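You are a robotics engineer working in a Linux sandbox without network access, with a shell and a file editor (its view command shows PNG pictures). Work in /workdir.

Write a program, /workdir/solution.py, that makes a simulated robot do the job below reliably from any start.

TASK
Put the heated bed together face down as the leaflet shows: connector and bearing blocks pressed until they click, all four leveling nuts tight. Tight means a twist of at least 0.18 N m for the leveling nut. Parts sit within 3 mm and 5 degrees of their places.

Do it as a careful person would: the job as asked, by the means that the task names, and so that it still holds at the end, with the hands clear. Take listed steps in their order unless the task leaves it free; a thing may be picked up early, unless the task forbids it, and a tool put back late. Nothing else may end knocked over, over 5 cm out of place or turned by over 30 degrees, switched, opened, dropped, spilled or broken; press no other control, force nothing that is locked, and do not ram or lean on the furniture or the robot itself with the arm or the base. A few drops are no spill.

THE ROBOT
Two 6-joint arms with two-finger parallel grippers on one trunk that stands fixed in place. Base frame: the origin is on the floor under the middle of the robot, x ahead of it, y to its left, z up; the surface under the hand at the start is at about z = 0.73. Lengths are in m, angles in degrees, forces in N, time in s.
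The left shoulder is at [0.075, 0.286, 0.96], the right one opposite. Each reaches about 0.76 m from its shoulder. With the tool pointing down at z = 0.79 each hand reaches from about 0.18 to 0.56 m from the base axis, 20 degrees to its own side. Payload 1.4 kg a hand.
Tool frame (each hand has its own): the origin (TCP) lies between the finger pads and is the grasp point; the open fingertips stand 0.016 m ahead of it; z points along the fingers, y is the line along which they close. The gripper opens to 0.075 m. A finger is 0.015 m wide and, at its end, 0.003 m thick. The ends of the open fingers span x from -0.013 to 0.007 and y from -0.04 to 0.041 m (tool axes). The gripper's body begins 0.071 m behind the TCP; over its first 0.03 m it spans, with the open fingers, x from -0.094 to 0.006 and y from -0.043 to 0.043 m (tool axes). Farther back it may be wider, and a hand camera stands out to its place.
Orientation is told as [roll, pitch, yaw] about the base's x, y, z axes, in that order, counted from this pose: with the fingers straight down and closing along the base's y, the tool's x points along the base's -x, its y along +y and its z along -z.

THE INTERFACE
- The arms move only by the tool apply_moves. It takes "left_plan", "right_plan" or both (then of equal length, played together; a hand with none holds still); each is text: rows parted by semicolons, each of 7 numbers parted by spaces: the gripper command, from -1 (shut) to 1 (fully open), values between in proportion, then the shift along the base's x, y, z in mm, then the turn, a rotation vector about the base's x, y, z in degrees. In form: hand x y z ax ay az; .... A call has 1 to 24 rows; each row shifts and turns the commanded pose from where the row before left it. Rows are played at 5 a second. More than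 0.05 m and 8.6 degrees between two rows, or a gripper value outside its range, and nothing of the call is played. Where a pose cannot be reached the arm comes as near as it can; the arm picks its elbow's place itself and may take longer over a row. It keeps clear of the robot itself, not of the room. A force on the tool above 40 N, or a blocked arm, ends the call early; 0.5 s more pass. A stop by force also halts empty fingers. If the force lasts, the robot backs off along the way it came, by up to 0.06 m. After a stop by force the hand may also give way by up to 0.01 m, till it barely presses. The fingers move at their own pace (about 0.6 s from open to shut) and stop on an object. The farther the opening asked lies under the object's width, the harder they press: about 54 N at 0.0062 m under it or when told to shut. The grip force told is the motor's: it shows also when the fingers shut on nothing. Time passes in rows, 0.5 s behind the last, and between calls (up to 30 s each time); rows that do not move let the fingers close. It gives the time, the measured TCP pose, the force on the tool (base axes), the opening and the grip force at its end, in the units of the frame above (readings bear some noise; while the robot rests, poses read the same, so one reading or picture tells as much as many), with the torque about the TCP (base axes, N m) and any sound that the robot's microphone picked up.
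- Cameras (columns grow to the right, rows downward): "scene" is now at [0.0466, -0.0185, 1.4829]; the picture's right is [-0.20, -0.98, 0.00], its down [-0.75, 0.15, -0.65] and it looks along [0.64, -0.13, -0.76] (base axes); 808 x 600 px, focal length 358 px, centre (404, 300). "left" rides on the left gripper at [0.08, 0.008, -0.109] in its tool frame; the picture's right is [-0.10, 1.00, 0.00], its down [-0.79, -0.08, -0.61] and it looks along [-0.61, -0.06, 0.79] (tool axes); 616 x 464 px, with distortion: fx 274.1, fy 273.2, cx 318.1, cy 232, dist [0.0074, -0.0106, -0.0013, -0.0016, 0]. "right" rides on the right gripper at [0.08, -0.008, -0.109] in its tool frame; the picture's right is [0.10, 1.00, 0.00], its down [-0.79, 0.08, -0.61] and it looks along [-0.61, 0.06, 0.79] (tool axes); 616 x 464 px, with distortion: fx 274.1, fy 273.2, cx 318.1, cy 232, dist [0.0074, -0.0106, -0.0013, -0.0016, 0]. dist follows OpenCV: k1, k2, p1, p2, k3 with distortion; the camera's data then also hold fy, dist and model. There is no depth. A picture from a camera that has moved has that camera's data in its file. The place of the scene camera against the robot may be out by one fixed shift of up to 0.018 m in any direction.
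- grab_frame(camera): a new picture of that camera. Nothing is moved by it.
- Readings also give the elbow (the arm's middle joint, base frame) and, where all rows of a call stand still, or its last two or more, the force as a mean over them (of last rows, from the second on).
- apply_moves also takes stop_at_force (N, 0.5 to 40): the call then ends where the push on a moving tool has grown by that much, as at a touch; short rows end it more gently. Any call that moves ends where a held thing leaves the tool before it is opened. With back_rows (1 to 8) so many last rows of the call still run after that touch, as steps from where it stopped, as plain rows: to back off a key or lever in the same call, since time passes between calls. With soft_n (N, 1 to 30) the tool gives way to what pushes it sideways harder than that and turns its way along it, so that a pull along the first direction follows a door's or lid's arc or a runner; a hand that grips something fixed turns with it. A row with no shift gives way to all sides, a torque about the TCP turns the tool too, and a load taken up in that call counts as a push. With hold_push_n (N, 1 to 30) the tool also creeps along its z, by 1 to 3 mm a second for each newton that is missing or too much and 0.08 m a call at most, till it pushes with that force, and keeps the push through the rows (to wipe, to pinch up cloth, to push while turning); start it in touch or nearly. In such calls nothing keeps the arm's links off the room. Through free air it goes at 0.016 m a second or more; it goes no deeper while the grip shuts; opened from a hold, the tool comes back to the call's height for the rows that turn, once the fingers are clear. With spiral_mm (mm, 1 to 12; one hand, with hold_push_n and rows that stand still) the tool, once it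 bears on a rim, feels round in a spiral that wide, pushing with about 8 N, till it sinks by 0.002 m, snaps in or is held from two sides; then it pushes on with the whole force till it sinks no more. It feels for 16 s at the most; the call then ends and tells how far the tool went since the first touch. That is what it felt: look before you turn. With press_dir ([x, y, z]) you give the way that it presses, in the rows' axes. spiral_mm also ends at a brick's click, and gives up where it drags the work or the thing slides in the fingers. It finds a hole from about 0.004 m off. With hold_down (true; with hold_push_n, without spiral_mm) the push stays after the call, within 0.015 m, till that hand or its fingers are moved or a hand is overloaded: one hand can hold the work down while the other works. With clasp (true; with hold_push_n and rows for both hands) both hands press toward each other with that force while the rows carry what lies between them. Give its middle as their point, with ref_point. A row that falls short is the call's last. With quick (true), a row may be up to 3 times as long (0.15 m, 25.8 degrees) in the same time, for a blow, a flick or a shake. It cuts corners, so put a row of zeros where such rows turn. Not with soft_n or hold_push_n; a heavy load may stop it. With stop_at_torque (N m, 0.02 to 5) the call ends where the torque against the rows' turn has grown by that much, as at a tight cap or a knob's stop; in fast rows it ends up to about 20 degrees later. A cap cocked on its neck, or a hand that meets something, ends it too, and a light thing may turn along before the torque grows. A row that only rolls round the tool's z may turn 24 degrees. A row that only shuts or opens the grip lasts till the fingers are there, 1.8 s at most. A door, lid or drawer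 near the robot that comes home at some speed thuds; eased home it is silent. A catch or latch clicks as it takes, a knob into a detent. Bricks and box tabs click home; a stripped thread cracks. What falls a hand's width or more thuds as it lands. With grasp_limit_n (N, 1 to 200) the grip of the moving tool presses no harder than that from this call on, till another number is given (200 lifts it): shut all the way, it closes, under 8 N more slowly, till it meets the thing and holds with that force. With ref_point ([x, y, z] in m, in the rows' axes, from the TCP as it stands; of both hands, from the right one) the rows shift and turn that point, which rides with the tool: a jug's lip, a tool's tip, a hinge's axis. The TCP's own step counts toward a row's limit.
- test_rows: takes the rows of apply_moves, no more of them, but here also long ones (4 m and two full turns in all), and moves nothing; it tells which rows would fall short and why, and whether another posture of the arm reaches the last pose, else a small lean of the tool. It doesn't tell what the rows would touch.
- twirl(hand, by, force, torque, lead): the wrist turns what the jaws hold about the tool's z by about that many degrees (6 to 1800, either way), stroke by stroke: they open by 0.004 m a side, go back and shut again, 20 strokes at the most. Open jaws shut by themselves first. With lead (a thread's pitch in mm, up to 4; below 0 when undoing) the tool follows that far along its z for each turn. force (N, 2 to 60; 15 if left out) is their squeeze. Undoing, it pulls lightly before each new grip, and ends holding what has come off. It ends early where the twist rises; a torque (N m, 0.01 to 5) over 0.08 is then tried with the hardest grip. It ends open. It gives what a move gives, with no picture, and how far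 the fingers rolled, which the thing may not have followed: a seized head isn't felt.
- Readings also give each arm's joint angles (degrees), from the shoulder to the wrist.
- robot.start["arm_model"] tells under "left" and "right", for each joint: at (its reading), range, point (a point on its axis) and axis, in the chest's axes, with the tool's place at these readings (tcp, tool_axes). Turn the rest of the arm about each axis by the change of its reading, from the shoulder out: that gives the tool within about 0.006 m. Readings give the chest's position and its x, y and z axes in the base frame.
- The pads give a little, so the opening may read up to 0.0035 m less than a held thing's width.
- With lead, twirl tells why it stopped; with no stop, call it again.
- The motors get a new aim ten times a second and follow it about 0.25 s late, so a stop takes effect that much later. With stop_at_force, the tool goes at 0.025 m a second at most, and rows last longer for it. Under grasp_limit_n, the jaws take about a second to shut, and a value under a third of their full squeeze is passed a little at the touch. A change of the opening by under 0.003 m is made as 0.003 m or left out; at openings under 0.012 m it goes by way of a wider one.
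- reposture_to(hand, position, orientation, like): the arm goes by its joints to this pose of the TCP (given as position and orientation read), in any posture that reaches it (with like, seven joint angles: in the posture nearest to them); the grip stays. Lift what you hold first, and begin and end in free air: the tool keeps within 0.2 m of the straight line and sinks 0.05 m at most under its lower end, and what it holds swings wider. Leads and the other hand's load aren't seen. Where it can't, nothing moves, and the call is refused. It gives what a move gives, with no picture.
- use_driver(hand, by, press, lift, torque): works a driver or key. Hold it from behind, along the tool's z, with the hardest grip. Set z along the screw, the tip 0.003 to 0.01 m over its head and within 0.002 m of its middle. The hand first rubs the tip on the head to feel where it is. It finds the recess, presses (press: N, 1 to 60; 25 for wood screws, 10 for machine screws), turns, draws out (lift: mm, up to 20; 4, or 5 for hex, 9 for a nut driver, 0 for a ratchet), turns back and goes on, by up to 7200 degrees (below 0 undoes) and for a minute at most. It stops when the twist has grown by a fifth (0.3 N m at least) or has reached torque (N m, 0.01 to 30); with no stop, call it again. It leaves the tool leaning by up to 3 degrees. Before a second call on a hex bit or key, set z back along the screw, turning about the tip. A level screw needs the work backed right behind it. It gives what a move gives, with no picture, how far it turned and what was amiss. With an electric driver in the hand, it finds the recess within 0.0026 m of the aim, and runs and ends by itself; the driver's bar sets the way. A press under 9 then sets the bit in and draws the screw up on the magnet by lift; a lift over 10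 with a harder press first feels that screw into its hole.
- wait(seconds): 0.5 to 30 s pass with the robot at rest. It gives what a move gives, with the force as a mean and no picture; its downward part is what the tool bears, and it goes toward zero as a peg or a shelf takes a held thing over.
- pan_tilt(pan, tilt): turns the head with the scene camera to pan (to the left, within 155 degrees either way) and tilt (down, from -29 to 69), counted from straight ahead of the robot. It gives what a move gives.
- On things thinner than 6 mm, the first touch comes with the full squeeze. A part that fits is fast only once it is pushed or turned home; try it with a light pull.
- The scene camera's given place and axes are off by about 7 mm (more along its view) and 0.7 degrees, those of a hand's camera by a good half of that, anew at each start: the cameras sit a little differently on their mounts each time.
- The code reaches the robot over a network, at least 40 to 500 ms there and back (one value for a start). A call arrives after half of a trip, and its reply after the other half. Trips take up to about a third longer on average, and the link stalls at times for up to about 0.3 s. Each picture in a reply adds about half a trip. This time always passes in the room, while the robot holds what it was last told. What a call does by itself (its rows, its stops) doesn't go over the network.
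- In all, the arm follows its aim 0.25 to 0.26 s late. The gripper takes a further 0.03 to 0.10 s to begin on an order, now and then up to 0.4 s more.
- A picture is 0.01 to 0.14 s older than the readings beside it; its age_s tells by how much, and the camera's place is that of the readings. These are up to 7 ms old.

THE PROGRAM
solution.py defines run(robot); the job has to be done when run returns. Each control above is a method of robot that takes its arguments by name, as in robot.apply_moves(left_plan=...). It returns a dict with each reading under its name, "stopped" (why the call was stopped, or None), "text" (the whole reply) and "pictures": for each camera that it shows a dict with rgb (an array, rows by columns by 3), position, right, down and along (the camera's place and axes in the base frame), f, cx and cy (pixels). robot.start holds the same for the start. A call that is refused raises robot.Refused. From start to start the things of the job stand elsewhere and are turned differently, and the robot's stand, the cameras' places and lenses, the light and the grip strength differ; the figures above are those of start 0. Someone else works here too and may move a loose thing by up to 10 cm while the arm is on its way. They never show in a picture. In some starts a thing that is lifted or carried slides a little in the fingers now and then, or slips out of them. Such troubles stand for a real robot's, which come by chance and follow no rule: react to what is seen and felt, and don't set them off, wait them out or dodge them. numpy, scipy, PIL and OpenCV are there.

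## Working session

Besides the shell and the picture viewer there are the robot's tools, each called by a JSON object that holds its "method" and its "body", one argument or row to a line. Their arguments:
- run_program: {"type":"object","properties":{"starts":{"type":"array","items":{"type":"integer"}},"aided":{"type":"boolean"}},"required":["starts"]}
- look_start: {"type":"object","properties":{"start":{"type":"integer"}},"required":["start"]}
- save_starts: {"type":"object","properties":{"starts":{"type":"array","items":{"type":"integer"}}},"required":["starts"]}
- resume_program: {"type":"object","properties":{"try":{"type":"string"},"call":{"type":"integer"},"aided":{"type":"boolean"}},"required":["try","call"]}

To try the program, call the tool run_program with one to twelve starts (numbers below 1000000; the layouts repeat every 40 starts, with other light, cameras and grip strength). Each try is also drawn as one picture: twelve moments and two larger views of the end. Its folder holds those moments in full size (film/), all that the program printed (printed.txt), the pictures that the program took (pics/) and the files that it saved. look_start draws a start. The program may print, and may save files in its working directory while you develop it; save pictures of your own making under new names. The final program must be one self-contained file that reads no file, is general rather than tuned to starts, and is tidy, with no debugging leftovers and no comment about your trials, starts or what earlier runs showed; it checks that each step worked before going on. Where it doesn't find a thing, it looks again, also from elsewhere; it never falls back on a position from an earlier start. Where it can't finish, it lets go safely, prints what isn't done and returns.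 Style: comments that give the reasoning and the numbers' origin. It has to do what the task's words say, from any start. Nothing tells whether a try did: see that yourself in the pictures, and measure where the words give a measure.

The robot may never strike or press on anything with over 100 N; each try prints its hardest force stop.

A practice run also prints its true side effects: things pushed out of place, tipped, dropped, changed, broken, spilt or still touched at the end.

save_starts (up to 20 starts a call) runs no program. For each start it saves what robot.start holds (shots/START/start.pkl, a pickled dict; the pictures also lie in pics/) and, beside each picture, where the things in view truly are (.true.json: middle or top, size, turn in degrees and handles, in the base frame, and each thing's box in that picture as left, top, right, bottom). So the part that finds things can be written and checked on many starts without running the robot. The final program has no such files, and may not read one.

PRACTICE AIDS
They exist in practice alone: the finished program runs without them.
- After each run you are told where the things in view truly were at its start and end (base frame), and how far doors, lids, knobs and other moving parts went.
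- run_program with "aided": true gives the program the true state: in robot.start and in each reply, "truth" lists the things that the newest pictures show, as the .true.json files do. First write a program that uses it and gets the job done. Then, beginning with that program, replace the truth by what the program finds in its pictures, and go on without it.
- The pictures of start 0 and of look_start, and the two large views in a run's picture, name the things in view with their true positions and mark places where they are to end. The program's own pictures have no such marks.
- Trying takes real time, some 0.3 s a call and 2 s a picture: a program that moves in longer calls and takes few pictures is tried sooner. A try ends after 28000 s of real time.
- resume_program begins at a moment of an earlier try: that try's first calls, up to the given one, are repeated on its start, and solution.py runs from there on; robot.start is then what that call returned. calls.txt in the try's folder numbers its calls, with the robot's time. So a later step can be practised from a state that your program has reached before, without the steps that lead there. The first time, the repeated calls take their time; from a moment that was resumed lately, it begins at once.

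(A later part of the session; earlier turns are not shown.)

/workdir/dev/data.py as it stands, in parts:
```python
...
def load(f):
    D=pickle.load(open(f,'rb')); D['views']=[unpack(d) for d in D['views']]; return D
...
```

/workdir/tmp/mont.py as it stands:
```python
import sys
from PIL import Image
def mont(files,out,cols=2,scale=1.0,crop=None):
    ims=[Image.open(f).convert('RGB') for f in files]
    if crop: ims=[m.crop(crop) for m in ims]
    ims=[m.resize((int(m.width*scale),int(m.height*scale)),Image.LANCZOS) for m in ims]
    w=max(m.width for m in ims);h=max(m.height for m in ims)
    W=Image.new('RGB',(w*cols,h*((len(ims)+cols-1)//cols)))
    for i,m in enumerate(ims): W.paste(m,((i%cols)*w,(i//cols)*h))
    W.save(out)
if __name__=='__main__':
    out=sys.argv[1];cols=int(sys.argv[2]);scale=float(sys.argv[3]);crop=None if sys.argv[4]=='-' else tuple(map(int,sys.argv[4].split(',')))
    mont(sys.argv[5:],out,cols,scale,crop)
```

{"method": "run_program", "body": {
  "starts": [8,28,39,30],
  "aided": true
}}

```text
start 8: the program ran to its end; ended at 845 s after 623 calls; force stops 0; side effects: hotbed block1 is still touched; picture: runs/019_start8/film.png
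truly, at the start (base frame, m): heated bed plate middle [0.455, 0.05, 0.76], turned -90.0 degrees; strain relief middle [0.362, 0.24, 0.748], turned -4.0 degrees; tall bed spacer middle [0.256, 0.102, 0.739], turned -66.0 degrees; tall bed spacer middle [0.292, 0.153, 0.751], turned 81.0 degrees; short bed spacer middle [0.402, 0.436, 0.736], turned 50.0 degrees; tall bed spacer middle [0.33, 0.187, 0.751], turned -173.0 degrees; bed carriage middle [0.502, 0.265, 0.756], turned -90.0 degrees; heater connector middle [0.403, 0.301, 0.748], turned 112.0 degrees; linear bearing block middle [0.554, -0.057, 0.754], turned 113.0 degrees; linear bearing block middle [0.348, -0.206, 0.754], turned -113.0 degrees; leveling nut middle [0.504, -0.116, 0.748], turned 14.0 degrees; leveling nut middle [0.493, -0.264, 0.748], turned -154.0 degrees; leveling nut middle [0.291, -0.122, 0.748], turned -163.0 degrees; leveling nut middle [0.583, -0.259, 0.748], turned 112.0 degrees; green work board middle [0.44, 0.05, 0.74], turned -90.0 degrees; orange cloth middle [0.428, 0.566, 0.748], its own corners [[0.534, 0.589, 0.731], [0.427, 0.596, 0.731], [0.362, 0.496, 0.744], [0.47, 0.621, 0.732]], 25% lying open
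truly, at the end (base frame, m): heated bed plate middle [0.455, 0.047, 0.76], turned -90.0 degrees; strain relief middle [0.53, 0.083, 0.768], turned -180.0 degrees; tall bed spacer middle [0.4, -0.008, 0.758], turned -99.0 degrees; tall bed spacer middle [0.4, 0.102, 0.758], turned 108.0 degrees; short bed spacer middle [0.51, 0.103, 0.755], turned 2.0 degrees; tall bed spacer middle [0.51, -0.008, 0.758], turned -176.0 degrees; bed carriage middle [0.455, 0.047, 0.772], turned -90.0 degrees; heater connector middle [0.403, 0.301, 0.748], turned 112.0 degrees; linear bearing block middle [0.451, 0.072, 0.79], turned 86.0 degrees; leveling nut middle [0.504, -0.116, 0.748], turned 14.0 degrees; leveling nut middle [0.493, -0.264, 0.748], turned -154.0 degrees; leveling nut middle [0.291, -0.122, 0.748], turned -163.0 degrees; leveling nut middle [0.583, -0.259, 0.748], turned 112.0 degrees; green work board middle [0.44, 0.05, 0.74], turned -90.0 degrees; heated bed leaflet middle [0.747, 0.05, 0.863], turned -93.0 degrees; orange cloth middle [0.428, 0.566, 0.748], its own corners [[0.534, 0.589, 0.731], [0.427, 0.596, 0.731], [0.362, 0.496, 0.744], [0.47, 0.621, 0.732]], 25% lying open
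no bearing block

start 28: the program ran to its end; ended at 186 s after 111 calls; force stops 0; side effects: none; picture: runs/019_start28/film.png
truly, at the start (base frame, m): heated bed plate middle [0.455, 0.0, 0.76], turned -90.0 degrees; strain relief middle [0.394, 0.14, 0.748], turned 113.0 degrees; tall bed spacer middle [0.296, 0.284, 0.751], turned 153.0 degrees; tall bed spacer middle [0.451, 0.105, 0.751], turned -2.0 degrees; short bed spacer middle [0.206, 0.263, 0.736], turned 88.0 degrees; tall bed spacer middle [0.354, 0.254, 0.751], turned 108.0 degrees; bed carriage middle [0.502, 0.215, 0.756], turned -90.0 degrees; heater connector middle [0.368, 0.22, 0.748], turned 38.0 degrees; linear bearing block middle [0.538, -0.137, 0.754], turned -133.0 degrees; linear bearing block middle [0.346, -0.319, 0.754], turned 57.0 degrees; leveling nut middle [0.305, -0.002, 0.748], turned 50.0 degrees; leveling nut middle [0.5, -0.219, 0.748], turned 46.0 degrees; leveling nut middle [0.372, -0.167, 0.748], turned -50.0 degrees; leveling nut middle [0.531, -0.316, 0.748], turned 143.0 degrees; orange cloth middle [0.428, 0.516, 0.748], its own corners [[0.534, 0.539, 0.731], [0.427, 0.546, 0.731], [0.362, 0.446, 0.744], [0.47, 0.571, 0.732]], 25% lying open; green work board middle [0.44, 0.0, 0.74], turned -90.0 degrees
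truly, at the end (base frame, m): heated bed plate middle [0.455, 0.0, 0.76], turned -90.0 degrees; strain relief middle [0.525, 0.043, 0.755], turned -92.0 degrees; tall bed spacer middle [0.296, 0.284, 0.751], turned 153.0 degrees; tall bed spacer middle [0.451, 0.105, 0.751], turned -2.0 degrees; short bed spacer middle [0.206, 0.263, 0.736], turned 88.0 degrees; tall bed spacer middle [0.354, 0.254, 0.751], turned 108.0 degrees; bed carriage middle [0.502, 0.215, 0.756], turned -90.0 degrees; heater connector middle [0.368, 0.22, 0.748], turned 38.0 degrees; linear bearing block middle [0.538, -0.137, 0.754], turned -133.0 degrees; linear bearing block middle [0.346, -0.319, 0.754], turned 57.0 degrees; leveling nut middle [0.305, -0.002, 0.748], turned 50.0 degrees; leveling nut middle [0.5, -0.219, 0.748], turned 46.0 degrees; leveling nut middle [0.372, -0.167, 0.748], turned -50.0 degrees; leveling nut middle [0.531, -0.316, 0.748], turned 143.0 degrees; orange cloth middle [0.428, 0.516, 0.748], its own corners [[0.534, 0.539, 0.731], [0.427, 0.546, 0.731], [0.362, 0.446, 0.744], [0.47, 0.571, 0.732]], 25% lying open; green work board middle [0.44, 0.0, 0.74], turned -90.0 degrees
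no grip brings the short spacer to its place

start 39: the program ran to its end; ended at 592 s after 391 calls; force stops 0; side effects: hotbed block2 is still touched; picture: runs/019_start39/film.png
truly, at the start (base frame, m): heated bed plate middle [0.457, -0.009, 0.76], turned -89.0 degrees; strain relief middle [0.355, 0.16, 0.748], turned -6.0 degrees; tall bed spacer middle [0.403, 0.33, 0.751], turned 87.0 degrees; tall bed spacer middle [0.331, 0.04, 0.751], turned -177.0 degrees; short bed spacer middle [0.245, 0.18, 0.736], turned 87.0 degrees; tall bed spacer middle [0.412, 0.114, 0.751], turned -149.0 degrees; bed carriage middle [0.5, 0.207, 0.756], turned -89.0 degrees; heater connector middle [0.383, 0.242, 0.748], turned -154.0 degrees; linear bearing block middle [0.334, -0.076, 0.754], turned 92.0 degrees; linear bearing block middle [0.383, -0.302, 0.754], turned 15.0 degrees; leveling nut middle [0.402, -0.132, 0.748], turned 158.0 degrees; leveling nut middle [0.31, -0.32, 0.748], turned 162.0 degrees; leveling nut middle [0.288, -0.143, 0.746], turned -150.0 degrees; leveling nut middle [0.539, -0.308, 0.748], turned -41.0 degrees; green work board middle [0.442, -0.009, 0.74], turned -89.0 degrees
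truly, at the end (base frame, m): heated bed plate middle [0.465, -0.01, 0.76], turned -90.0 degrees; strain relief middle [0.536, 0.032, 0.755], turned -91.0 degrees; tall bed spacer middle [0.411, 0.045, 0.758], turned 59.0 degrees; tall bed spacer middle [0.348, 0.136, 0.751], turned 176.0 degrees; short bed spacer middle [0.521, 0.045, 0.76], turned -12.0 degrees; tall bed spacer middle [0.521, -0.066, 0.758], turned -162.0 degrees; bed carriage middle [0.465, -0.011, 0.772], turned -90.0 degrees; heater connector middle [0.383, 0.243, 0.748], turned -154.0 degrees; linear bearing block middle [0.464, 0.011, 0.784], turned 91.0 degrees; linear bearing block middle [0.464, -0.033, 0.783], turned 89.0 degrees; leveling nut middle [0.402, -0.132, 0.748], turned 158.0 degrees; leveling nut middle [0.31, -0.319, 0.748], turned 162.0 degrees; leveling nut middle [0.288, -0.143, 0.746], turned -151.0 degrees; leveling nut middle [0.539, -0.308, 0.748], turned -41.0 degrees; green work board middle [0.442, -0.009, 0.74], turned -89.0 degrees; orange cloth middle [0.428, 0.516, 0.748], its own corners [[0.534, 0.539, 0.731], [0.427, 0.546, 0.731], [0.362, 0.446, 0.744], [0.47, 0.571, 0.732]], 25% lying open

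start 30: the program ran to its end; ended at 689 s after 436 calls; force stops 0; side effects: hotbed block2 is still touched; picture: runs/019_start30/film.png
truly, at the start (base frame, m): heated bed plate middle [0.455, 0.0, 0.76], turned -90.0 degrees; strain relief middle [0.281, 0.241, 0.744], turned 46.0 degrees; tall bed spacer middle [0.265, 0.089, 0.739], turned -40.0 degrees; tall bed spacer middle [0.336, 0.072, 0.751], turned -176.0 degrees; short bed spacer middle [0.444, 0.317, 0.748], turned 71.0 degrees; tall bed spacer middle [0.497, 0.11, 0.751], turned 34.0 degrees; bed carriage middle [0.502, 0.215, 0.756], turned -90.0 degrees; heater connector middle [0.338, 0.203, 0.748], turned 80.0 degrees; linear bearing block middle [0.34, -0.007, 0.754], turned -136.0 degrees; linear bearing block middle [0.54, -0.244, 0.754], turned 12.0 degrees; leveling nut middle [0.517, -0.168, 0.748], turned 51.0 degrees; leveling nut middle [0.336, -0.313, 0.748], turned -11.0 degrees; leveling nut middle [0.571, -0.078, 0.748], turned 173.0 degrees; leveling nut middle [0.318, -0.227, 0.748], turned 7.0 degrees; green work board middle [0.44, 0.0, 0.74], turned -90.0 degrees
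truly, at the end (base frame, m): heated bed plate middle [0.455, 0.0, 0.76], turned -90.0 degrees; strain relief middle [0.525, 0.043, 0.755], turned -92.0 degrees; tall bed spacer middle [0.4, 0.056, 0.758], turned 7.0 degrees; tall bed spacer middle [0.413, 0.113, 0.751], turned 174.0 degrees; short bed spacer middle [0.51, 0.056, 0.76], turned 52.0 degrees; tall bed spacer middle [0.51, -0.055, 0.758], turned 20.0 degrees; bed carriage middle [0.454, 0.001, 0.772], turned -90.0 degrees; heater connector middle [0.338, 0.203, 0.748], turned 80.0 degrees; linear bearing block middle [0.454, 0.023, 0.784], turned -91.0 degrees; linear bearing block middle [0.454, -0.021, 0.784], turned 92.0 degrees; leveling nut middle [0.517, -0.168, 0.748], turned 51.0 degrees; leveling nut middle [0.336, -0.313, 0.748], turned -11.0 degrees; leveling nut middle [0.571, -0.078, 0.748], turned 173.0 degrees; leveling nut middle [0.318, -0.227, 0.748], turned 7.0 degrees; green work board middle [0.44, 0.0, 0.74], turned -90.0 degrees; orange cloth middle [0.428, 0.516, 0.748], its own corners [[0.534, 0.539, 0.731], [0.427, 0.546, 0.731], [0.362, 0.446, 0.744], [0.47, 0.571, 0.732]], 25% lying open
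```

```bash
cd /workdir; for s in 8 39 30; do echo "## $s"; grep -v "^take\|^located\|^ shut" runs/019_start$s/log.txt | sed 's/  */ /g; s/\[ /[/g' | cut -c1-170; done
```

```text
## 8
SAVED cal call 44
===== strain relief True 0.65 s cost 3.3 left tilt 12.0 [22. 19.3 20.72] [-23.1 69.2 43.79 57.42 2.03 24.21]
 try 0 0 land [0.37 -0.1 0. 0.34 0.9 0.29]
 read [-3.56 2.59 18.89] seen [-3.46 2.85 20.02 1.25 4.18 0.15] [0.8, 0.0, 1.4] 83
 slid [-3.96 3.07 11.44 1.36 3.68 0.01] [-1.6, 0.8, 0.5]
 try 0 0 land [1.79 -0.29 0. 0.81 0.55 0.32]
 read [2.52 0.19 0.38] seen [3.04 0.42 0.34 0.98 -0.19 -0.58] [2.4, -0.1, 4.0] 72
 slid [3.32 0.38 -0.01 1.19 -0.73 -0.75] [-0.5, -0.6, 6.1]
 done 145.4 relief[-33, 74, 20]90
SAVED relief call 94
===== short spacer True 1.71 s cost 2.25 left tilt 12.0 [-2.7 0. 20.22] [-22.29 59.26 62.4 47.77 -4.36 -6.15]
 try 0 0 land [0.47 0.24 0. 0.55 0.89 -4.43]
 read [-0.71 -0.41 15.4 ] seen [-0.17 -0.05 15.88 0.5 1.06 -4.29] [-2.9, 2.1, 1.4] 108
 slid [0.24 0.22 -4.85 0.56 0.71 -4.35] [0.3, -0.4, 0.7]
 done 191.5 relief[-32, 73, 20]96 spacer[-55, 55, 7]0
===== tall spacer True 2.13 s cost 1.53 left tilt 24.0 [-4.47 0. 22.05] [-33.09 60.04 63.35 33.82 -1.45 4.18]
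 try 0 0 land [-0.46 0.12 0. -0.03 0.86 -0.02]
 read [0.6 0.63 20.64] seen [0.88 -0.1 20.96 -0.48 1.25 -0.04] [-2.5, 1.5, 0.8] 62
 slid [1.57 -0.32 -0.91 -0.74 0.99 -0.06] [0.7, 0.4, 5.9]
 done 230.8 relief[-34, 75, 20]90 spacer[-55, 55, 7]0 spacer[56, 55, 10]0
===== tall spacer True 3.74 s cost 0.93 right tilt 18.0 [-3.4 0. 22.46] [40.48 45.06 90.05 29.61 -0.57 0.54]
 try 0 0 land [-0.31 0.46 0. -0.11 -0.41 -0.46]
 read [-2.48 1.02 15.32] seen [-1.55 -0.2 15.94 -0.57 0.18 -1.44] [-0.4, -0.3, 0.6] 119
 slid [-1.7 -0.23 1.74 -0.9 0.35 -1.37] [-0.9, -0.9, 6.3]
 done 285.3 relief[-34, 75, 20]90 spacer[56, -55, 10]0 spacer[-55, 55, 7]0 spacer[56, 55, 10]0
===== tall spacer True 3.47 s cost 0.94 left tilt 12.0 [-2.29 0. 22.76] [-28.09 39.16 101.53 29.15 -0.06 14.34]
 try 0 0 land [0.32 -0.53 0. -0.19 0.16 -2.74]
 read [-0.7 0.87 18.17] seen [-0.36 -0.09 18.94 -0.3 1.78 -3.1 ] [0.5, 0.3, 1.0] 108
 slid [-0.92 -0.05 1.23 -0.38 1.77 -3.05] [-0.7, 0.5, 8.3]
 done 341.5 relief[-34, 75, 20]90 spacer[56, -55, 10]0 spacer[-54, -55, 10]0 spacer[-55, 55, 7]0 spacer[56, 55, 10]0
SAVED spacers call 224
===== carriage True 0.73 s cost 1.34 left tilt 12.0 [-2.29 0. 12.76] [-31.44 53.69 71.84 49.38 -13.09 -56.35]
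 try 0 0 land [-0.06 -0.38 0. -0.37 -0.63 -0.07]
 read [-0.74 -1.03 1.74] seen [-0.3 -0.69 2.37 -0.73 -0.83 -0.09] [-0.3, 0.3, 1.0] 104
 slid [-0.47 -0.24 0.07 -0.61 -1.1 -0.06] [0.0, -0.3, 8.1]
 done 384.0 relief[-34, 75, 20]90 spacer[56, -55, 10]0 spacer[-54, -55, 10]0 spacer[-55, 55, 7]0 spacer[56, 55, 10]0 rriage[0, -1, 24]0
SAVED carriage call 256
===== bearing block True 0.37 s cost 1.59 right tilt 30.0 [-0. -4. 21.93] [46.85 59.29 59.9 41.49 -23.52 -46.53]
 try 0 0 land [-0.81 0.17 0. -0.08 -2.6 -0.93]
 read [0.09 0.27 7.81] seen [0.1 0.44 9.08 0.16 -4.81 -2.18] [-3.4, -1.7, 3.8] 99
 depth fix 5.0 [4.51 0.31 -2.13]
 try 0 0 land [-0.02 -1.35 0. 4. 1.33 0.66]
 read [4.44 1.71 8.79] seen [3.11 2.72 9.86 6.73 -1.38 0.07] [-3.3, -1.2, 3.4] 99
 try 1 0 land [1.16 0.05 0. 4.35 0.17 1.35]
 read [7.04 2.27 7.81] seen [5.5 3.48 10.17 6.68 -1.03 1.03] [-2.3, -2.1, 4.5] 99
 try -1 0 land [-0.99 -0.23 0. 3.95 2.49 -0.12]
 read [6.33 3.88 7.81] seen [6.62 2.82 9.74 5.83 0.64 -0.57] [-0.1, 1.6, 4.6] 99
 try 0.5 0.8 land [0.69 0.59 0. 1.2 2.78 -0.35]
 read [6.14 6.06 8.18] seen [6.64 6.22 9.75 3.75 -0.25 -1.56] [-0.7, 1.0, 3.5] 99
 try 0.5 -0.8 land [-0.8 -8.58 0. -4.06 2.83 0.94]
 read [0.5 -9.01 7.54] seen [-0.46 -4.91 10.11 -2.6 -0.41 1.92] [-0.2, 0.2, 9.8] 99
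 try -0.5 0.8 land [-1.23 -1.32 0. -7.35 -5.89 -1.29]
 read [-0.23 -1.41 9.58] seen [-1.57 1.01 10.47 -7.96 -9.12 -0.9 ] [-0.5, 3.7, 10.1] 99
 try -0.5 -0.8 land [1.25 -1.26 0. -9.44 -11.71 -1.97]
 read [3.67 -0.33 10.32] seen [4.19 0.94 9.24 -10.82 -14.33 -3.12] [-3.1, -0.6, 6.9] 99
 try 2 0 land [1.83 -1.33 0. -7.55 -10.85 -1.43]
 read [4.22 -2.36 8.81] seen [2.64 0.46 10.04 -7.35 -13.24 -2.02] [-0.3, 1.4, 6.5] 99
 try -2 0 land [0.4 -2.9 0. -8.87 -13.93 -1.89]
 read [3.96 -3.68 9.28] seen [1.85 0.75 11.16 -8.55 -15.53 -2.6 ] [-1.3, 1.0, 7.4] 99
 try 0 0 land [1.77 -0.39 0. -10.09 -15.45 -2.38]
 read [5.44 -1.26 10.61] seen [2.22 1.11 11.71 -10.59 -18.38 -3. ] [-1.4, -1.2, 6.1] 99
## 39
SAVED cal call 43
===== strain relief True 0.3 s cost 3.48 left tilt 18.0 [22. 17.98 20.36] [-30.93 69.27 43.54 51.46 8.06 28.39]
 try 0 0 land [0.19 0.16 0. -0.42 0.22 0.24]
 read [-0.37 0.95 29.07] seen [-1.18 -1.53 29.64 -0.38 0.84 -1.06] [-1.3, 0.6, 5.6] 69
 depth fix -1.26 [-0.92 0.06 0.86]
 try 0 0 land [0.4 -0.07 0. 0.52 0.51 -0.12]
 read [-0.8 0.88 21.67] seen [-1.48 0.68 21.24 0.51 0.84 -0.34] [-1.7, 0.9, 0.8] 68
 slid [-1.57 0.76 10.18 0.2 1.06 -0.17] [-1.1, 0.8, 0.8]
 try 0 0 land [-2.76 1.46 0. 0.5 1.29 0.05]
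 read [-0.21 1.02 1.59] seen [-0.6 0.45 1.37 0.33 0.95 -0.58] [-2.5, 2.3, 0.6] 72
 slid [-0.76 0.41 1.11 0.11 1.12 0. ] [2.7, -2.0, 7.6]
 done 166.8 relief[-44, 70, 7]0
SAVED relief call 101
===== short spacer True 3.18 s cost 3.97 left tilt 12.0 [2.7 0. 20.22] [-20.31 64.63 55.53 58.35 -13.21 93.94]
 try 0 0 land [-0.17 0.4 0. 0.68 -1.32 1.63]
 read [-0.23 1.4 15.36] seen [-0.11 0.58 16.19 0.69 0.14 1.16] [-2.7, 1.2, 0.6] 83
 slid [-0.21 0.53 -0.31 0.55 1.17 1.36] [0.8, 0.1, 2.9]
 done 219.0 relief[-44, 70, 7]0 spacer[-55, 54, 12]0
===== tall spacer True 2.03 s cost 1.22 right tilt 24.0 [-4.47 0. 22.05] [28.06 53.87 75.24 29.1 -0.21 6.43]
 try 0 0 land [0.2 0.61 0. 0.55 -1. 0.03]
 read [0.7 1.16 30.34] seen [1.47 0.29 31.16 1.18 -1.43 -0.56] [-3.7, -1.8, 4.8] 81
 depth fix 1.26 [0.87 0.62 -0.66]
 try 0 0 land [-0.01 -0.11 0. 0.61 -1.08 1.62]
 read [-1.36 0.21 21.54] seen [-0.82 0.18 21.53 0.5 -0.65 1.34] [-1.3, 0.1, 1.4] 76
 slid [-0.47 -0.08 0.84 0.28 -0.58 1.38] [-0.6, 0.4, 4.8]
 done 277.5 relief[-44, 70, 7]0 spacer[-54, 55, 12]0 spacer[56, 54, 10]0
===== tall spacer True 3.91 s cost 0.94 right tilt 12.0 [-2.29 0. 22.76] [35.02 44.44 91.14 34.92 0.91 14.8 ]
 try 0 0 land [-0.45 0.38 0. 0.13 0.1 0.61]
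 read [-3.98 2.11 24.06] seen [-3.04 1.2 24.81 0.61 0.92 -0.19] [-0.4, 0.3, 5.1] 121
 slid [-2.97 1.12 24.49 0.4 0.68 -0.12] [-2.1, -2.0, 18.0]
 done 336.9 relief[-44, 70, 7]0 spacer[-54, 55, 12]0 spacer[56, 54, 10]0
===== tall spacer True 3.83 s cost 0.91 left tilt 12.0 [2.29 -0. 22.76] [-36.63 43.64 92.03 32.12 0.03 5.11]
 try 0 0 land [-0.31 0.37 0. -0.29 1.39 -0.64]
 read [-1.62 -0.3 20.47] seen [-1.57 -0.73 20.28 -0.94 2.73 -1.16] [-0.4, 0.0, 1.1] 117
 slid [-1.69 -0.65 0.93 -1.01 2.48 -1.14] [-1.3, 0.2, 6.3]
 done 393.8 relief[-44, 70, 7]0 spacer[-55, -55, 10]0 spacer[-54, 55, 12]0 spacer[56, 54, 10]0
SAVED spacers call 247
===== carriage True 0.71 s cost 1.44 left tilt 18.0 [-3.4 0. 12.46] [-36.66 56.93 64.85 46.5 -15.74 -53.26]
 try 0 0 land [-1. -1.06 0. 1.52 -0.49 -0.15]
 read [-0.67 -1.27 2.69] seen [-0.79 -0.57 2.88 1.05 0.09 0.04] [-0.6, 0.5, 0.3] 106
 slid [-0.81 -0.56 0.48 0.75 0.66 -0.05] [0.3, -1.4, 5.5]
 done 463.2 relief[-44, 70, 7]0 spacer[-55, -55, 10]0 spacer[-54, 55, 12]0 spacer[55, 54, 10]0 rriage[0, -1, 24]0
SAVED carriage call 301
===== bearing block True 0.29 s cost 0.89 left tilt 12.0 [-0. -1.66 22.83] [-35.4 56.17 62.87 50.95 5.59 33.51]
 try 0 0 land [-0.05 -0.1 0. -1.46 -0.57 0.06]
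 read [-0.08 -0.18 1.21] seen [0.31 -0.57 1. -1.58 -0.43 -0.28] [-0.5, -0.2, 2.7] 99
 press 8 [2.6, -1.6, 13.3] [-0.04 -0.23 0.91 -0.86 -0.02 -0.03]
TEXT 510.7 ['heard: snap']
 press 15 [1.7, -2.2, 18.4] [-0.05 -0.04 1.08 -1.09 0.05 -0.12]
 press 22 [1.5, -1.0, 23.4] [-0.1 0.09 1.47 -1.01 0.07 -0.15]
 press 29 [1.6, -2.6, 28.1] [-0.15 0.77 1.51 -0.97 0.04 -0.19]
TEXT 514.3 ['stopped in row 3 (left hand): the arm was blocked; the commanded pose is now the measured one']
 pressed 36 [-0.2, -0.7, 7.5] [-0.13 -0.21 1.1 -1.27 0.09 -0.11]
 click False
[1.32 -0.76 -0.19 -1.91 -2.3 -0.33]
 done 517.8 relief[-44, 70, 7]0 spacer[-55, -55, 10]0 spacer[-54, 55, 12]0 spacer[55, 54, 10]0 rriage[-1, -1, 24]0 block[-23, -1, 36]0
===== bearing block True 0.31 s cost 0.97 right tilt 18.0 [-2.47 0. 22.61] [33.48 54.33 67.04 51.01 13.73 60.21]
 try 0 0 land [-0.41 -0.33 0. 0.22 0.61 -0.51]
 read [-0.39 -0.16 5.64] seen [0.29 -0.68 6.5 0.34 0.85 -1.84] [-3.4, -1.6, 7.5] 99
 depth fix 0.85 [-0.07 0.68 -0.5 ]
 try 0 0 land [-0.17 0.27 0. 0.33 1.14 -1.5 ]
 read [-1.47 0.88 0.16] seen [-0.98 0.04 1.27 0.86 1.69 -1.83] [-3.0, -2.3, 4.2] 99
 press 8 [-2.5, -1.1, 12.0] [-0.02 0.09 0.2 -0. -0.04 0.03]
 press 15 [0.0, -1.7, 20.7] [0.14 0.16 0.25 0.06 -0.22 0.03]
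TEXT 587.1 ['heard: snap']
 press 22 [-4.8, -1.8, 26.5] [0.3 0.5 0.29 0.09 -0.9 0.03]
TEXT 588.5 ['stopped in row 3 (right hand): the arm was blocked (hand on something outside); the commanded pose is now the measured one']
 pressed 29 [1.2, 0.8, 7.9] [-0.16 0.67 -0.83 -0.64 -1.84 -0.11]
 click False
[-1.36 -0.04 0.19 -0.24 2.36 -1.8 ]
 done 591.9 relief[-42, 71, 7]0 spacer[-55, -54, 10]0 spacer[-55, 56, 12]0 spacer[56, 56, 10]0 rriage[1, 0, 24]1 block[-21, -1, 36]1 block[23, -1, 35]1
SAVED blocks call 391
## 30
SAVED cal call 43
===== strain relief False 0.63 s cost 10.06 right tilt 48.0 [22. 6.34 16.7 ] [55.23 45.24 106.92 -21.74 3.6 4.74]
set [1.63 -0.76 -1.79 -0.57 0.07 0. ]
===== strain relief True 0.32 s cost 3.65 left tilt 18.0 [22. 17.98 20.36] [-30.04 71.09 40.24 54.83 8.85 28.04]
 try 0 0 land [-0.66 -0.33 0. -0.21 0.57 -0.33]
 read [-0.06 0.46 30.07] seen [-0.43 -0.43 31.02 0.61 1.45 -1.6 ] [-4.6, 3.0, 4.0] 60
 depth fix 0.84 [0.66 -0.03 -0.52]
 try 0 0 land [0.38 0.61 0. 0.78 1.43 -0.92]
 read [0.88 1.72 28.68] seen [0.3 0.75 30.47 1.69 2.73 -1.76] [0.8, 0.0, 5.7] 60
 try 1 0 land [1.29 -0.4 0. 1.67 2.23 0.17]
 read [1.77 -0.53 19.18] seen [2.51 -0.4 20.04 1.93 3.11 -0.38] [-1.1, 1.6, 1.9] 57
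 slid [2.97 -0.56 9.35 1.6 3.13 -0.38] [1.1, -0.1, 0.9]
 try 0 0 land [2.19 -0. 0. 1.73 3.39 -0.42]
 read [3.82 0.17 2.33] seen [3.62 -0.19 2.34 1.46 3.14 -1.28] [-0.7, 0.0, 1.0] 58
 slid [3.67 -0.54 1.12 1.62 4.24 -1.06] [2.0, -0.2, 6.9]
 done 267.7 relief[-42, 70, 7]0
SAVED relief call 158
===== short spacer True 3.68 s cost 3.4 left tilt 12.0 [-2.7 0. 20.22] [-28.46 67.49 46.04 56.37 -0.38 -2.42]
 try 0 0 land [-0.41 0.65 0. -0.12 3.06 -1.67]
 read [-0.49 0.65 13.2 ] seen [0.36 0.22 13.39 -0.38 3.26 -2.31] [-1.6, 0.4, 1.0] 95
 slid [0.75 0.34 -1.19 -0.62 3.01 -2.32] [1.0, -0.5, 1.9]
 done 337.2 relief[-42, 70, 7]0 spacer[-55, 55, 12]0
===== tall spacer True 2.28 s cost 1.58 right tilt 30.0 [-5.5 0. 21.53] [29.06 46.51 90.65 11.51 -0.03 2.43]
 try 0 0 land [0.2 -0.15 0. 0.05 1.11 0.57]
 read [-1. 0.81 19.44] seen [-0.08 0.23 19.03 0.3 2.19 0.8 ] [-2.0, -1.4, 1.5] 76
 slid [-0.37 -0.06 0.04 0.04 1.65 0.83] [-0.5, -0.5, 5.3]
 done 385.9 relief[-42, 70, 7]0 spacer[-55, 55, 12]0 spacer[56, 55, 10]0
===== tall spacer True 3.99 s cost 0.93 right tilt 12.0 [-2.29 0. 22.76] [36.76 41.74 95.33 29.78 1.13 9.72]
 try 0 0 land [0.22 0.35 0. -0.32 0.04 -0.15]
 read [-2.97 1.52 23.37] seen [-3.13 1.3 23.09 -0.18 0.93 -0.1 ] [-0.7, -0.3, 6.9] 121
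 slid [-3.03 1.09 22.94 -0.46 0.59 -0.12] [-2.9, -1.3, 18.0]
 done 438.8 relief[-42, 70, 7]0 spacer[-55, 55, 12]0 spacer[55, 55, 10]0
===== tall spacer True 3.82 s cost 0.96 left tilt 12.0 [-2.29 0. 22.76] [-35.22 44.12 91.8 34.06 0.91 4.34]
 try 0 0 land [0.08 0.51 0. 0.08 1.35 -0.42]
 read [-1.36 1.03 20.74] seen [-1.04 0.48 20.67 -0.35 2.48 -0.42] [-0.1, -0.4, 1.8] 119
 slid [-0.97 0.14 0.58 -0.95 2.11 -0.38] [0.5, 1.2, 6.2]
 done 489.3 relief[-42, 70, 7]0 spacer[-55, -55, 10]0 spacer[-55, 55, 12]0 spacer[55, 55, 10]0
SAVED spacers call 298
===== carriage True 1.16 s cost 1.62 left tilt 18.0 [-3.4 0. 12.46] [-35.65 57.75 63.78 49.55 -14.8 -53.81]
 try 0 0 land [0.75 0.2 0. 0.07 -0.94 -0.04]
 read [-0.17 -1.13 2.52] seen [-0.07 -0.77 2.96 -0.27 -0.52 -0.11] [-0.7, 0.9, 0.1] 97
 slid [-0.29 -0.64 -0.11 -0.06 -0.18 -0.03] [1.8, -1.4, 5.4]
 done 545.2 relief[-43, 70, 7]0 spacer[-55, -56, 10]0 spacer[-55, 55, 12]0 spacer[55, 55, 10]0 rriage[0, -1, 24]0
SAVED carriage call 338
===== bearing block True 0.27 s cost 0.76 left tilt 18.0 [-0. -2.47 22.61] [-35.61 51.41 72.83 42.84 10.29 33.58]
 try 0 0 land [0.09 0.21 0. -0.6 0.31 -0.08]
 read [-0.24 0.61 -0.01] seen [-0.1 0.09 0.1 -0.86 1.01 -0.22] [-2.6, 0.8, 4.2] 99
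 press 8 [0.6, -0.1, 11.6] [-0.06 -0.02 0.26 -0.01 -0.09 -0.01]
 press 15 [-0.5, 0.7, 17.2] [0. 0.08 0.31 0.04 -0.18 -0.07]
TEXT 600.8 ['heard: snap']
 press 22 [0.2, -0.9, 22.7] [0.09 0.23 0.74 -0.06 -0.2 -0.08]
 press 29 [-1.1, 0.7, 29.8] [0.07 0.77 0.96 -0. -0.2 -0.09]
TEXT 603.2 ['stopped in row 3 (left hand): the arm was blocked; the commanded pose is now the measured one']
 pressed 36 [-0.7, -1.3, 6.5] [0.01 0.09 0.34 -0.54 -0.09 0.06]
 click False
[0.41 0.13 -1.16 -0.69 0.45 0.27]
 done 606.8 relief[-43, 70, 7]0 spacer[-56, -55, 10]0 spacer[-55, 55, 12]0 spacer[55, 55, 10]0 rriage[-1, -1, 24]0 block[-23, -1, 36]0
===== bearing block True 0.29 s cost 0.85 right tilt 18.0 [-2.47 0. 22.61] [34.78 50.37 73.9 43.91 14.19 55.58]
 try 0 0 land [-0.2 -0.08 0. 0.28 -4.23 0.43]
 read [0.35 0.43 0.87] seen [-0.4 -0.47 2.62 1.21 -3.63 -1.22] [-1.8, -0.4, 5.3] 99
 press 8 [1.5, 1.0, 11.1] [0.04 0.11 0.16 0.06 -0.12 0.01]
 press 15 [0.6, 1.1, 18.6] [0.02 0.22 0.3 -0.01 -0.18 0.01]
TEXT 681.8 ['heard: snap']
 press 22 [-2.7, -0.8, 23.9] [0.03 0.36 0.82 -0.2 -0.41 0.21]
 press 29 [0.5, -0.1, 29.0] [0.1 1. 1. -0.2 -0.41 0.29]
TEXT 684.3 ['stopped in row 3 (right hand): the arm was blocked; the commanded pose is now the measured one']
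 pressed 36 [-2.0, 0.8, 21.8] [-0.03 1.21 1.33 -0.87 -0.51 1.07]
 click False
[-3.9 5.88 -13.4 1.58 -3.15 0.19]
 done 688.8 relief[-43, 70, 7]0 spacer[-56, -55, 10]0 spacer[-56, 55, 12]0 spacer[55, 55, 10]0 rriage[-1, -1, 24]0 block[-23, -1, 36]0 block[21, -1, 36]0
SAVED blocks call 436
```

```bash
cd /workdir; python3 - <<'E'
import pickle
for s in (39,30):
    f=open(f'runs/019_start{s}/looks.pkl','rb'); L=[]
    while True:
        try: L.append(pickle.load(f))
        except EOFError: break
    print(s,[(l[0],l[1],l[2],l[3][:4],l[8]) for l in L if l[3].startswith('tall')])
E
grep -n "located tall\|^take tall\|^ shut" runs/019_start39/log.txt runs/019_start30/log.txt | sed 's/  */ /g' | cut -c1-140
```

```text
39 [(25, 136, 'fit', 'tall', 'left'), (26, 143, 'take', 'tall', 'right'), (27, 147, 'take', 'tall', 'right'), (28, 150, '0.50 56', 'tall', 'right'), (29, 153, '0.43 84', 'tall', 'right'), (30, 155, '0.43 81', 'tall', 'right'), (31, 159, '0.42 81', 'tall', 'right'), (32, 161, '0.48 83', 'tall', 'right'), (33, 165, '0.51 82', 'tall', 'right'), (34, 167, '0.51 84', 'tall', 'right'), (35, 169, '0.61 76', 'tall', 'right'), (36, 171, '0.50 72', 'tall', 'right'), (37, 178, 'fit', 'tall', 'left'), (38, 184, 'take', 'tall', 'right'), (39, 187, 'take', 'tall', 'right'), (40, 192, '0.01 92', 'tall', 'right'), (41, 195, '0.02 121', 'tall', 'right'), (42, 199, '0.01 123', 'tall', 'right'), (43, 203, '0.02 121', 'tall', 'right'), (44, 205, '0.02 122', 'tall', 'right'), (45, 212, 'fit', 'tall', 'left'), (46, 217, 'take', 'tall', 'left'), (47, 224, 'take', 'tall', 'left'), (48, 228, '0.40 0', 'tall', 'left'), (49, 231, '0.38 119', 'tall', 'left'), (50, 236, '0.36 120', 'tall', 'left'), (51, 238, '0.35 122', 'tall', 'left'), (52, 241, '0.44 117', 'tall', 'left'), (53, 243, '0.58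 109', 'tall', 'left')]
30 [(35, 209, 'fit', 'tall', 'left'), (36, 216, 'take', 'tall', 'right'), (37, 220, 'take', 'tall', 'right'), (38, 225, '0.44 41', 'tall', 'right'), (39, 228, '0.50 77', 'tall', 'right'), (40, 230, '0.52 77', 'tall', 'right'), (41, 232, '0.60 76', 'tall', 'right'), (42, 234, '0.59 66', 'tall', 'right'), (43, 241, 'fit', 'tall', 'left'), (44, 247, 'take', 'tall', 'right'), (45, 250, 'take', 'tall', 'right'), (46, 254, '0.02 84', 'tall', 'right'), (47, 257, '0.02 122', 'tall', 'right'), (48, 260, '0.02 124', 'tall', 'right'), (49, 262, '0.01 121', 'tall', 'right'), (50, 264, '0.02 120', 'tall', 'right'), (51, 271, 'fit', 'tall', 'left'), (52, 277, 'take', 'tall', 'left'), (53, 281, 'take', 'tall', 'left'), (54, 284, '0.74 47', 'tall', 'left'), (55, 287, '0.65 121', 'tall', 'left'), (56, 290, '0.64 123', 'tall', 'left'), (57, 292, '0.73 119', 'tall', 'left'), (58, 294, '0.65 113', 'tall', 'left')]
runs/019_start39/log.txt:6: shut 17.0 32.4 0.68 [ 0.18 -1.2 0.24 -1.23 -0.15 -0.59]
runs/019_start39/log.txt:22: shut 13.3 27.9 0.71 [-0.13 -1.23 0.4 -0.25 -0.57 0.06]
runs/019_start39/log.txt:27:located tall spacer 0.92
runs/019_start39/log.txt:29:take tall spacer 0.91 [ 0.89 -0.83 -0. 0.06 -0.1 0.07] 53
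runs/019_start39/log.txt:30:take tall spacer 0.76 [-0.83 0.04 -0.01 -0.2 -0.05 -0.2 ] 56
runs/019_start39/log.txt:31: shut 13.3 27.9 0.5 [ 0.27 -0.16 -0.65 -1.72 0.67 1.55]
runs/019_start39/log.txt:39:located tall spacer 0.94
runs/019_start39/log.txt:41:take tall spacer 0.01 [ 0.17 0.27 0. -0. 0. -0. ] 93
runs/019_start39/log.txt:42:take tall spacer 0.02 [-0.03 2.13 0. -0.05 -0.08 -0.02] 76
runs/019_start39/log.txt:43: shut 0.0 30.6 0.01 [ 0.09 1.57 -0.1 -0.63 -0.31 0.4 ]
runs/019_start39/log.txt:48:located tall spacer 0.89
runs/019_start39/log.txt:50:take tall spacer 0.88 [-0.22 0.13 -0. 0.05 -0.24 0.04] 0
runs/019_start39/log.txt:51:take tall spacer 0.77 [-0.26 -0.63 -0. 0.01 -0.17 0.01] 0
runs/019_start39/log.txt:52: shut 13.0 28.6 0.4 [ 0. -1.58 -0.61 1.35 0.24 -0.6 ]
runs/019_start39/log.txt:62: shut 43.4 29.0 0.69 [ 0.01 -0.51 -0.94 -0.08 -0. -0.09]
runs/019_start39/log.txt:72: shut 25.4 29.3 0.65 [-0.49 0.64 1.64 0.93 1.16 0.29]
runs/019_start39/log.txt:89: shut 31.6 29.7 0.62 [ 1.42 0.48 -0.06 0.79 2.81 0.36]
runs/019_start30/log.txt:6: shut 16.9 32.3 0.42 [ 1.17 -0.64 1.1 2.4 -0.08 -2.99]
runs/019_start30/log.txt:12: shut 17.3 31.8 0.43 [ 0.6 -0.81 -1.67 -0.75 2.63 -0.38]
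runs/019_start30/log.txt:30: shut 13.3 31.6 0.77 [-0.07 -0.01 -0.02 -0.52 -1.14 0.57]
runs/019_start30/log.txt:35:located tall spacer 0.94
runs/019_start30/log.txt:37:take tall spacer 0.9 [ 3.4 0.82 0.01 0.14 -0.13 -0.15] 34
runs/019_start30/log.txt:38:take tall spacer 0.71 [-1.17 -0.08 0.01 -0.27 0.05 -0.1 ] 41
runs/019_start30/log.txt:39: shut 13.3 32.1 0.44 [ 0.35 0.43 -1.82 -0.58 1.22 0.62]
runs/019_start30/log.txt:44:located tall spacer 0.91
runs/019_start30/log.txt:46:take tall spacer 0.0 [0. 0. 0. 0. 0. 0.] 91
runs/019_start30/log.txt:47:take tall spacer 0.01 [-3.14 1.04 -0. 0. 0.01 -0. ] 81
runs/019_start30/log.txt:48: shut 0.0 41.4 0.02 [ 0.45 3.08 0.3 -0.25 0.01 0.13]
runs/019_start30/log.txt:53:located tall spacer 0.94
runs/019_start30/log.txt:55:take tall spacer 0.97 [-0.19 -0.49 -0. -0.27 0.04 -0.05] 77
runs/019_start30/log.txt:56:take tall spacer 0.91 [ 0.71 0.32 -0. -0.39 -0.08 -0.02] 43
runs/019_start30/log.txt:57: shut 13.3 31.5 0.74 [-0.25 0.9 0.11 -1.42 0.12 0.78]
runs/019_start30/log.txt:67: shut 43.6 32.6 0.75 [-0.53 -0.32 0.46 -0.03 0.82 0.07]
runs/019_start30/log.txt:77: shut 25.6 31.5 0.72 [-0.2 0.99 0.63 -0.79 1.05 -0.64]
runs/019_start30/log.txt:94: shut 31.7 31.8 0.65 [ 0.13 -1.18 0.05 1.18 0.39 -0.42]
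```

```bash
cd /workdir; head -12 runs/019_start8/log.txt | cut -c1-150; grep -A5 "located bearing" runs/019_start8/log.txt | cut -c1-150;  python3 tmp/mont.py tmp/m.jpg 6 1 - runs/019_start8/s/00[1-9].jpg runs/019_start8/s/01[0-2].jpg runs/019_start8/s/05[0-9].jpg runs/019_start8/s/06[0-1].jpg
```

```text
SAVED cal call 44
located strain relief 0.79
===== strain relief True 0.65 s cost 3.3 left tilt 12.0 [22.   19.3  20.72] [-23.1   69.2   43.79  57.42   2.03  24.21]
take strain relief 0.79 [-0.19  1.05  0.08  0.11  0.47  0.67] 0
take strain relief 0.09 [-0.29  0.33 -0.04  0.1  -0.08 -0.75] 0
 shut 12.4 34.3 0.05 [-0.08 -1.08 -0.3  -0.21 -0.14  0.22]
 try 0 0 land [ 0.37 -0.1   0.    0.34  0.9   0.29]
  read [-3.56  2.59 18.89] seen [-3.46  2.85 20.02  1.25  4.18  0.15] [0.8, 0.0, 1.4] 83
  slid [-3.96  3.07 11.44  1.36  3.68  0.01] [-1.6, 0.8, 0.5]
 try 0 0 land [ 1.79 -0.29  0.    0.81  0.55  0.32]
  read [2.52 0.19 0.38] seen [ 3.04  0.42  0.34  0.98 -0.19 -0.58] [2.4, -0.1, 4.0] 72
  slid [ 3.32  0.38 -0.01  1.19 -0.73 -0.75] [-0.5, -0.6, 6.1]
located bearing block 0.57
===== bearing block True 0.37 s cost 1.59 right tilt 30.0 [-0.   -4.   21.93] [ 46.85  59.29  59.9   41.49 -23.52 -46.53]
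take bearing block 0.58 [-0.61 -0.32 -0.    0.    0.48  1.29] 99
take bearing block 0.49 [-0.56 -0.64 -0.   -0.37 -0.1  -1.26] 99
 shut 25.2 33.8 0.5 [-0.47  0.28 -0.07  0.23  0.26 -1.05]
 try 0 0 land [-0.81  0.17  0.   -0.08 -2.6  -0.93]
```

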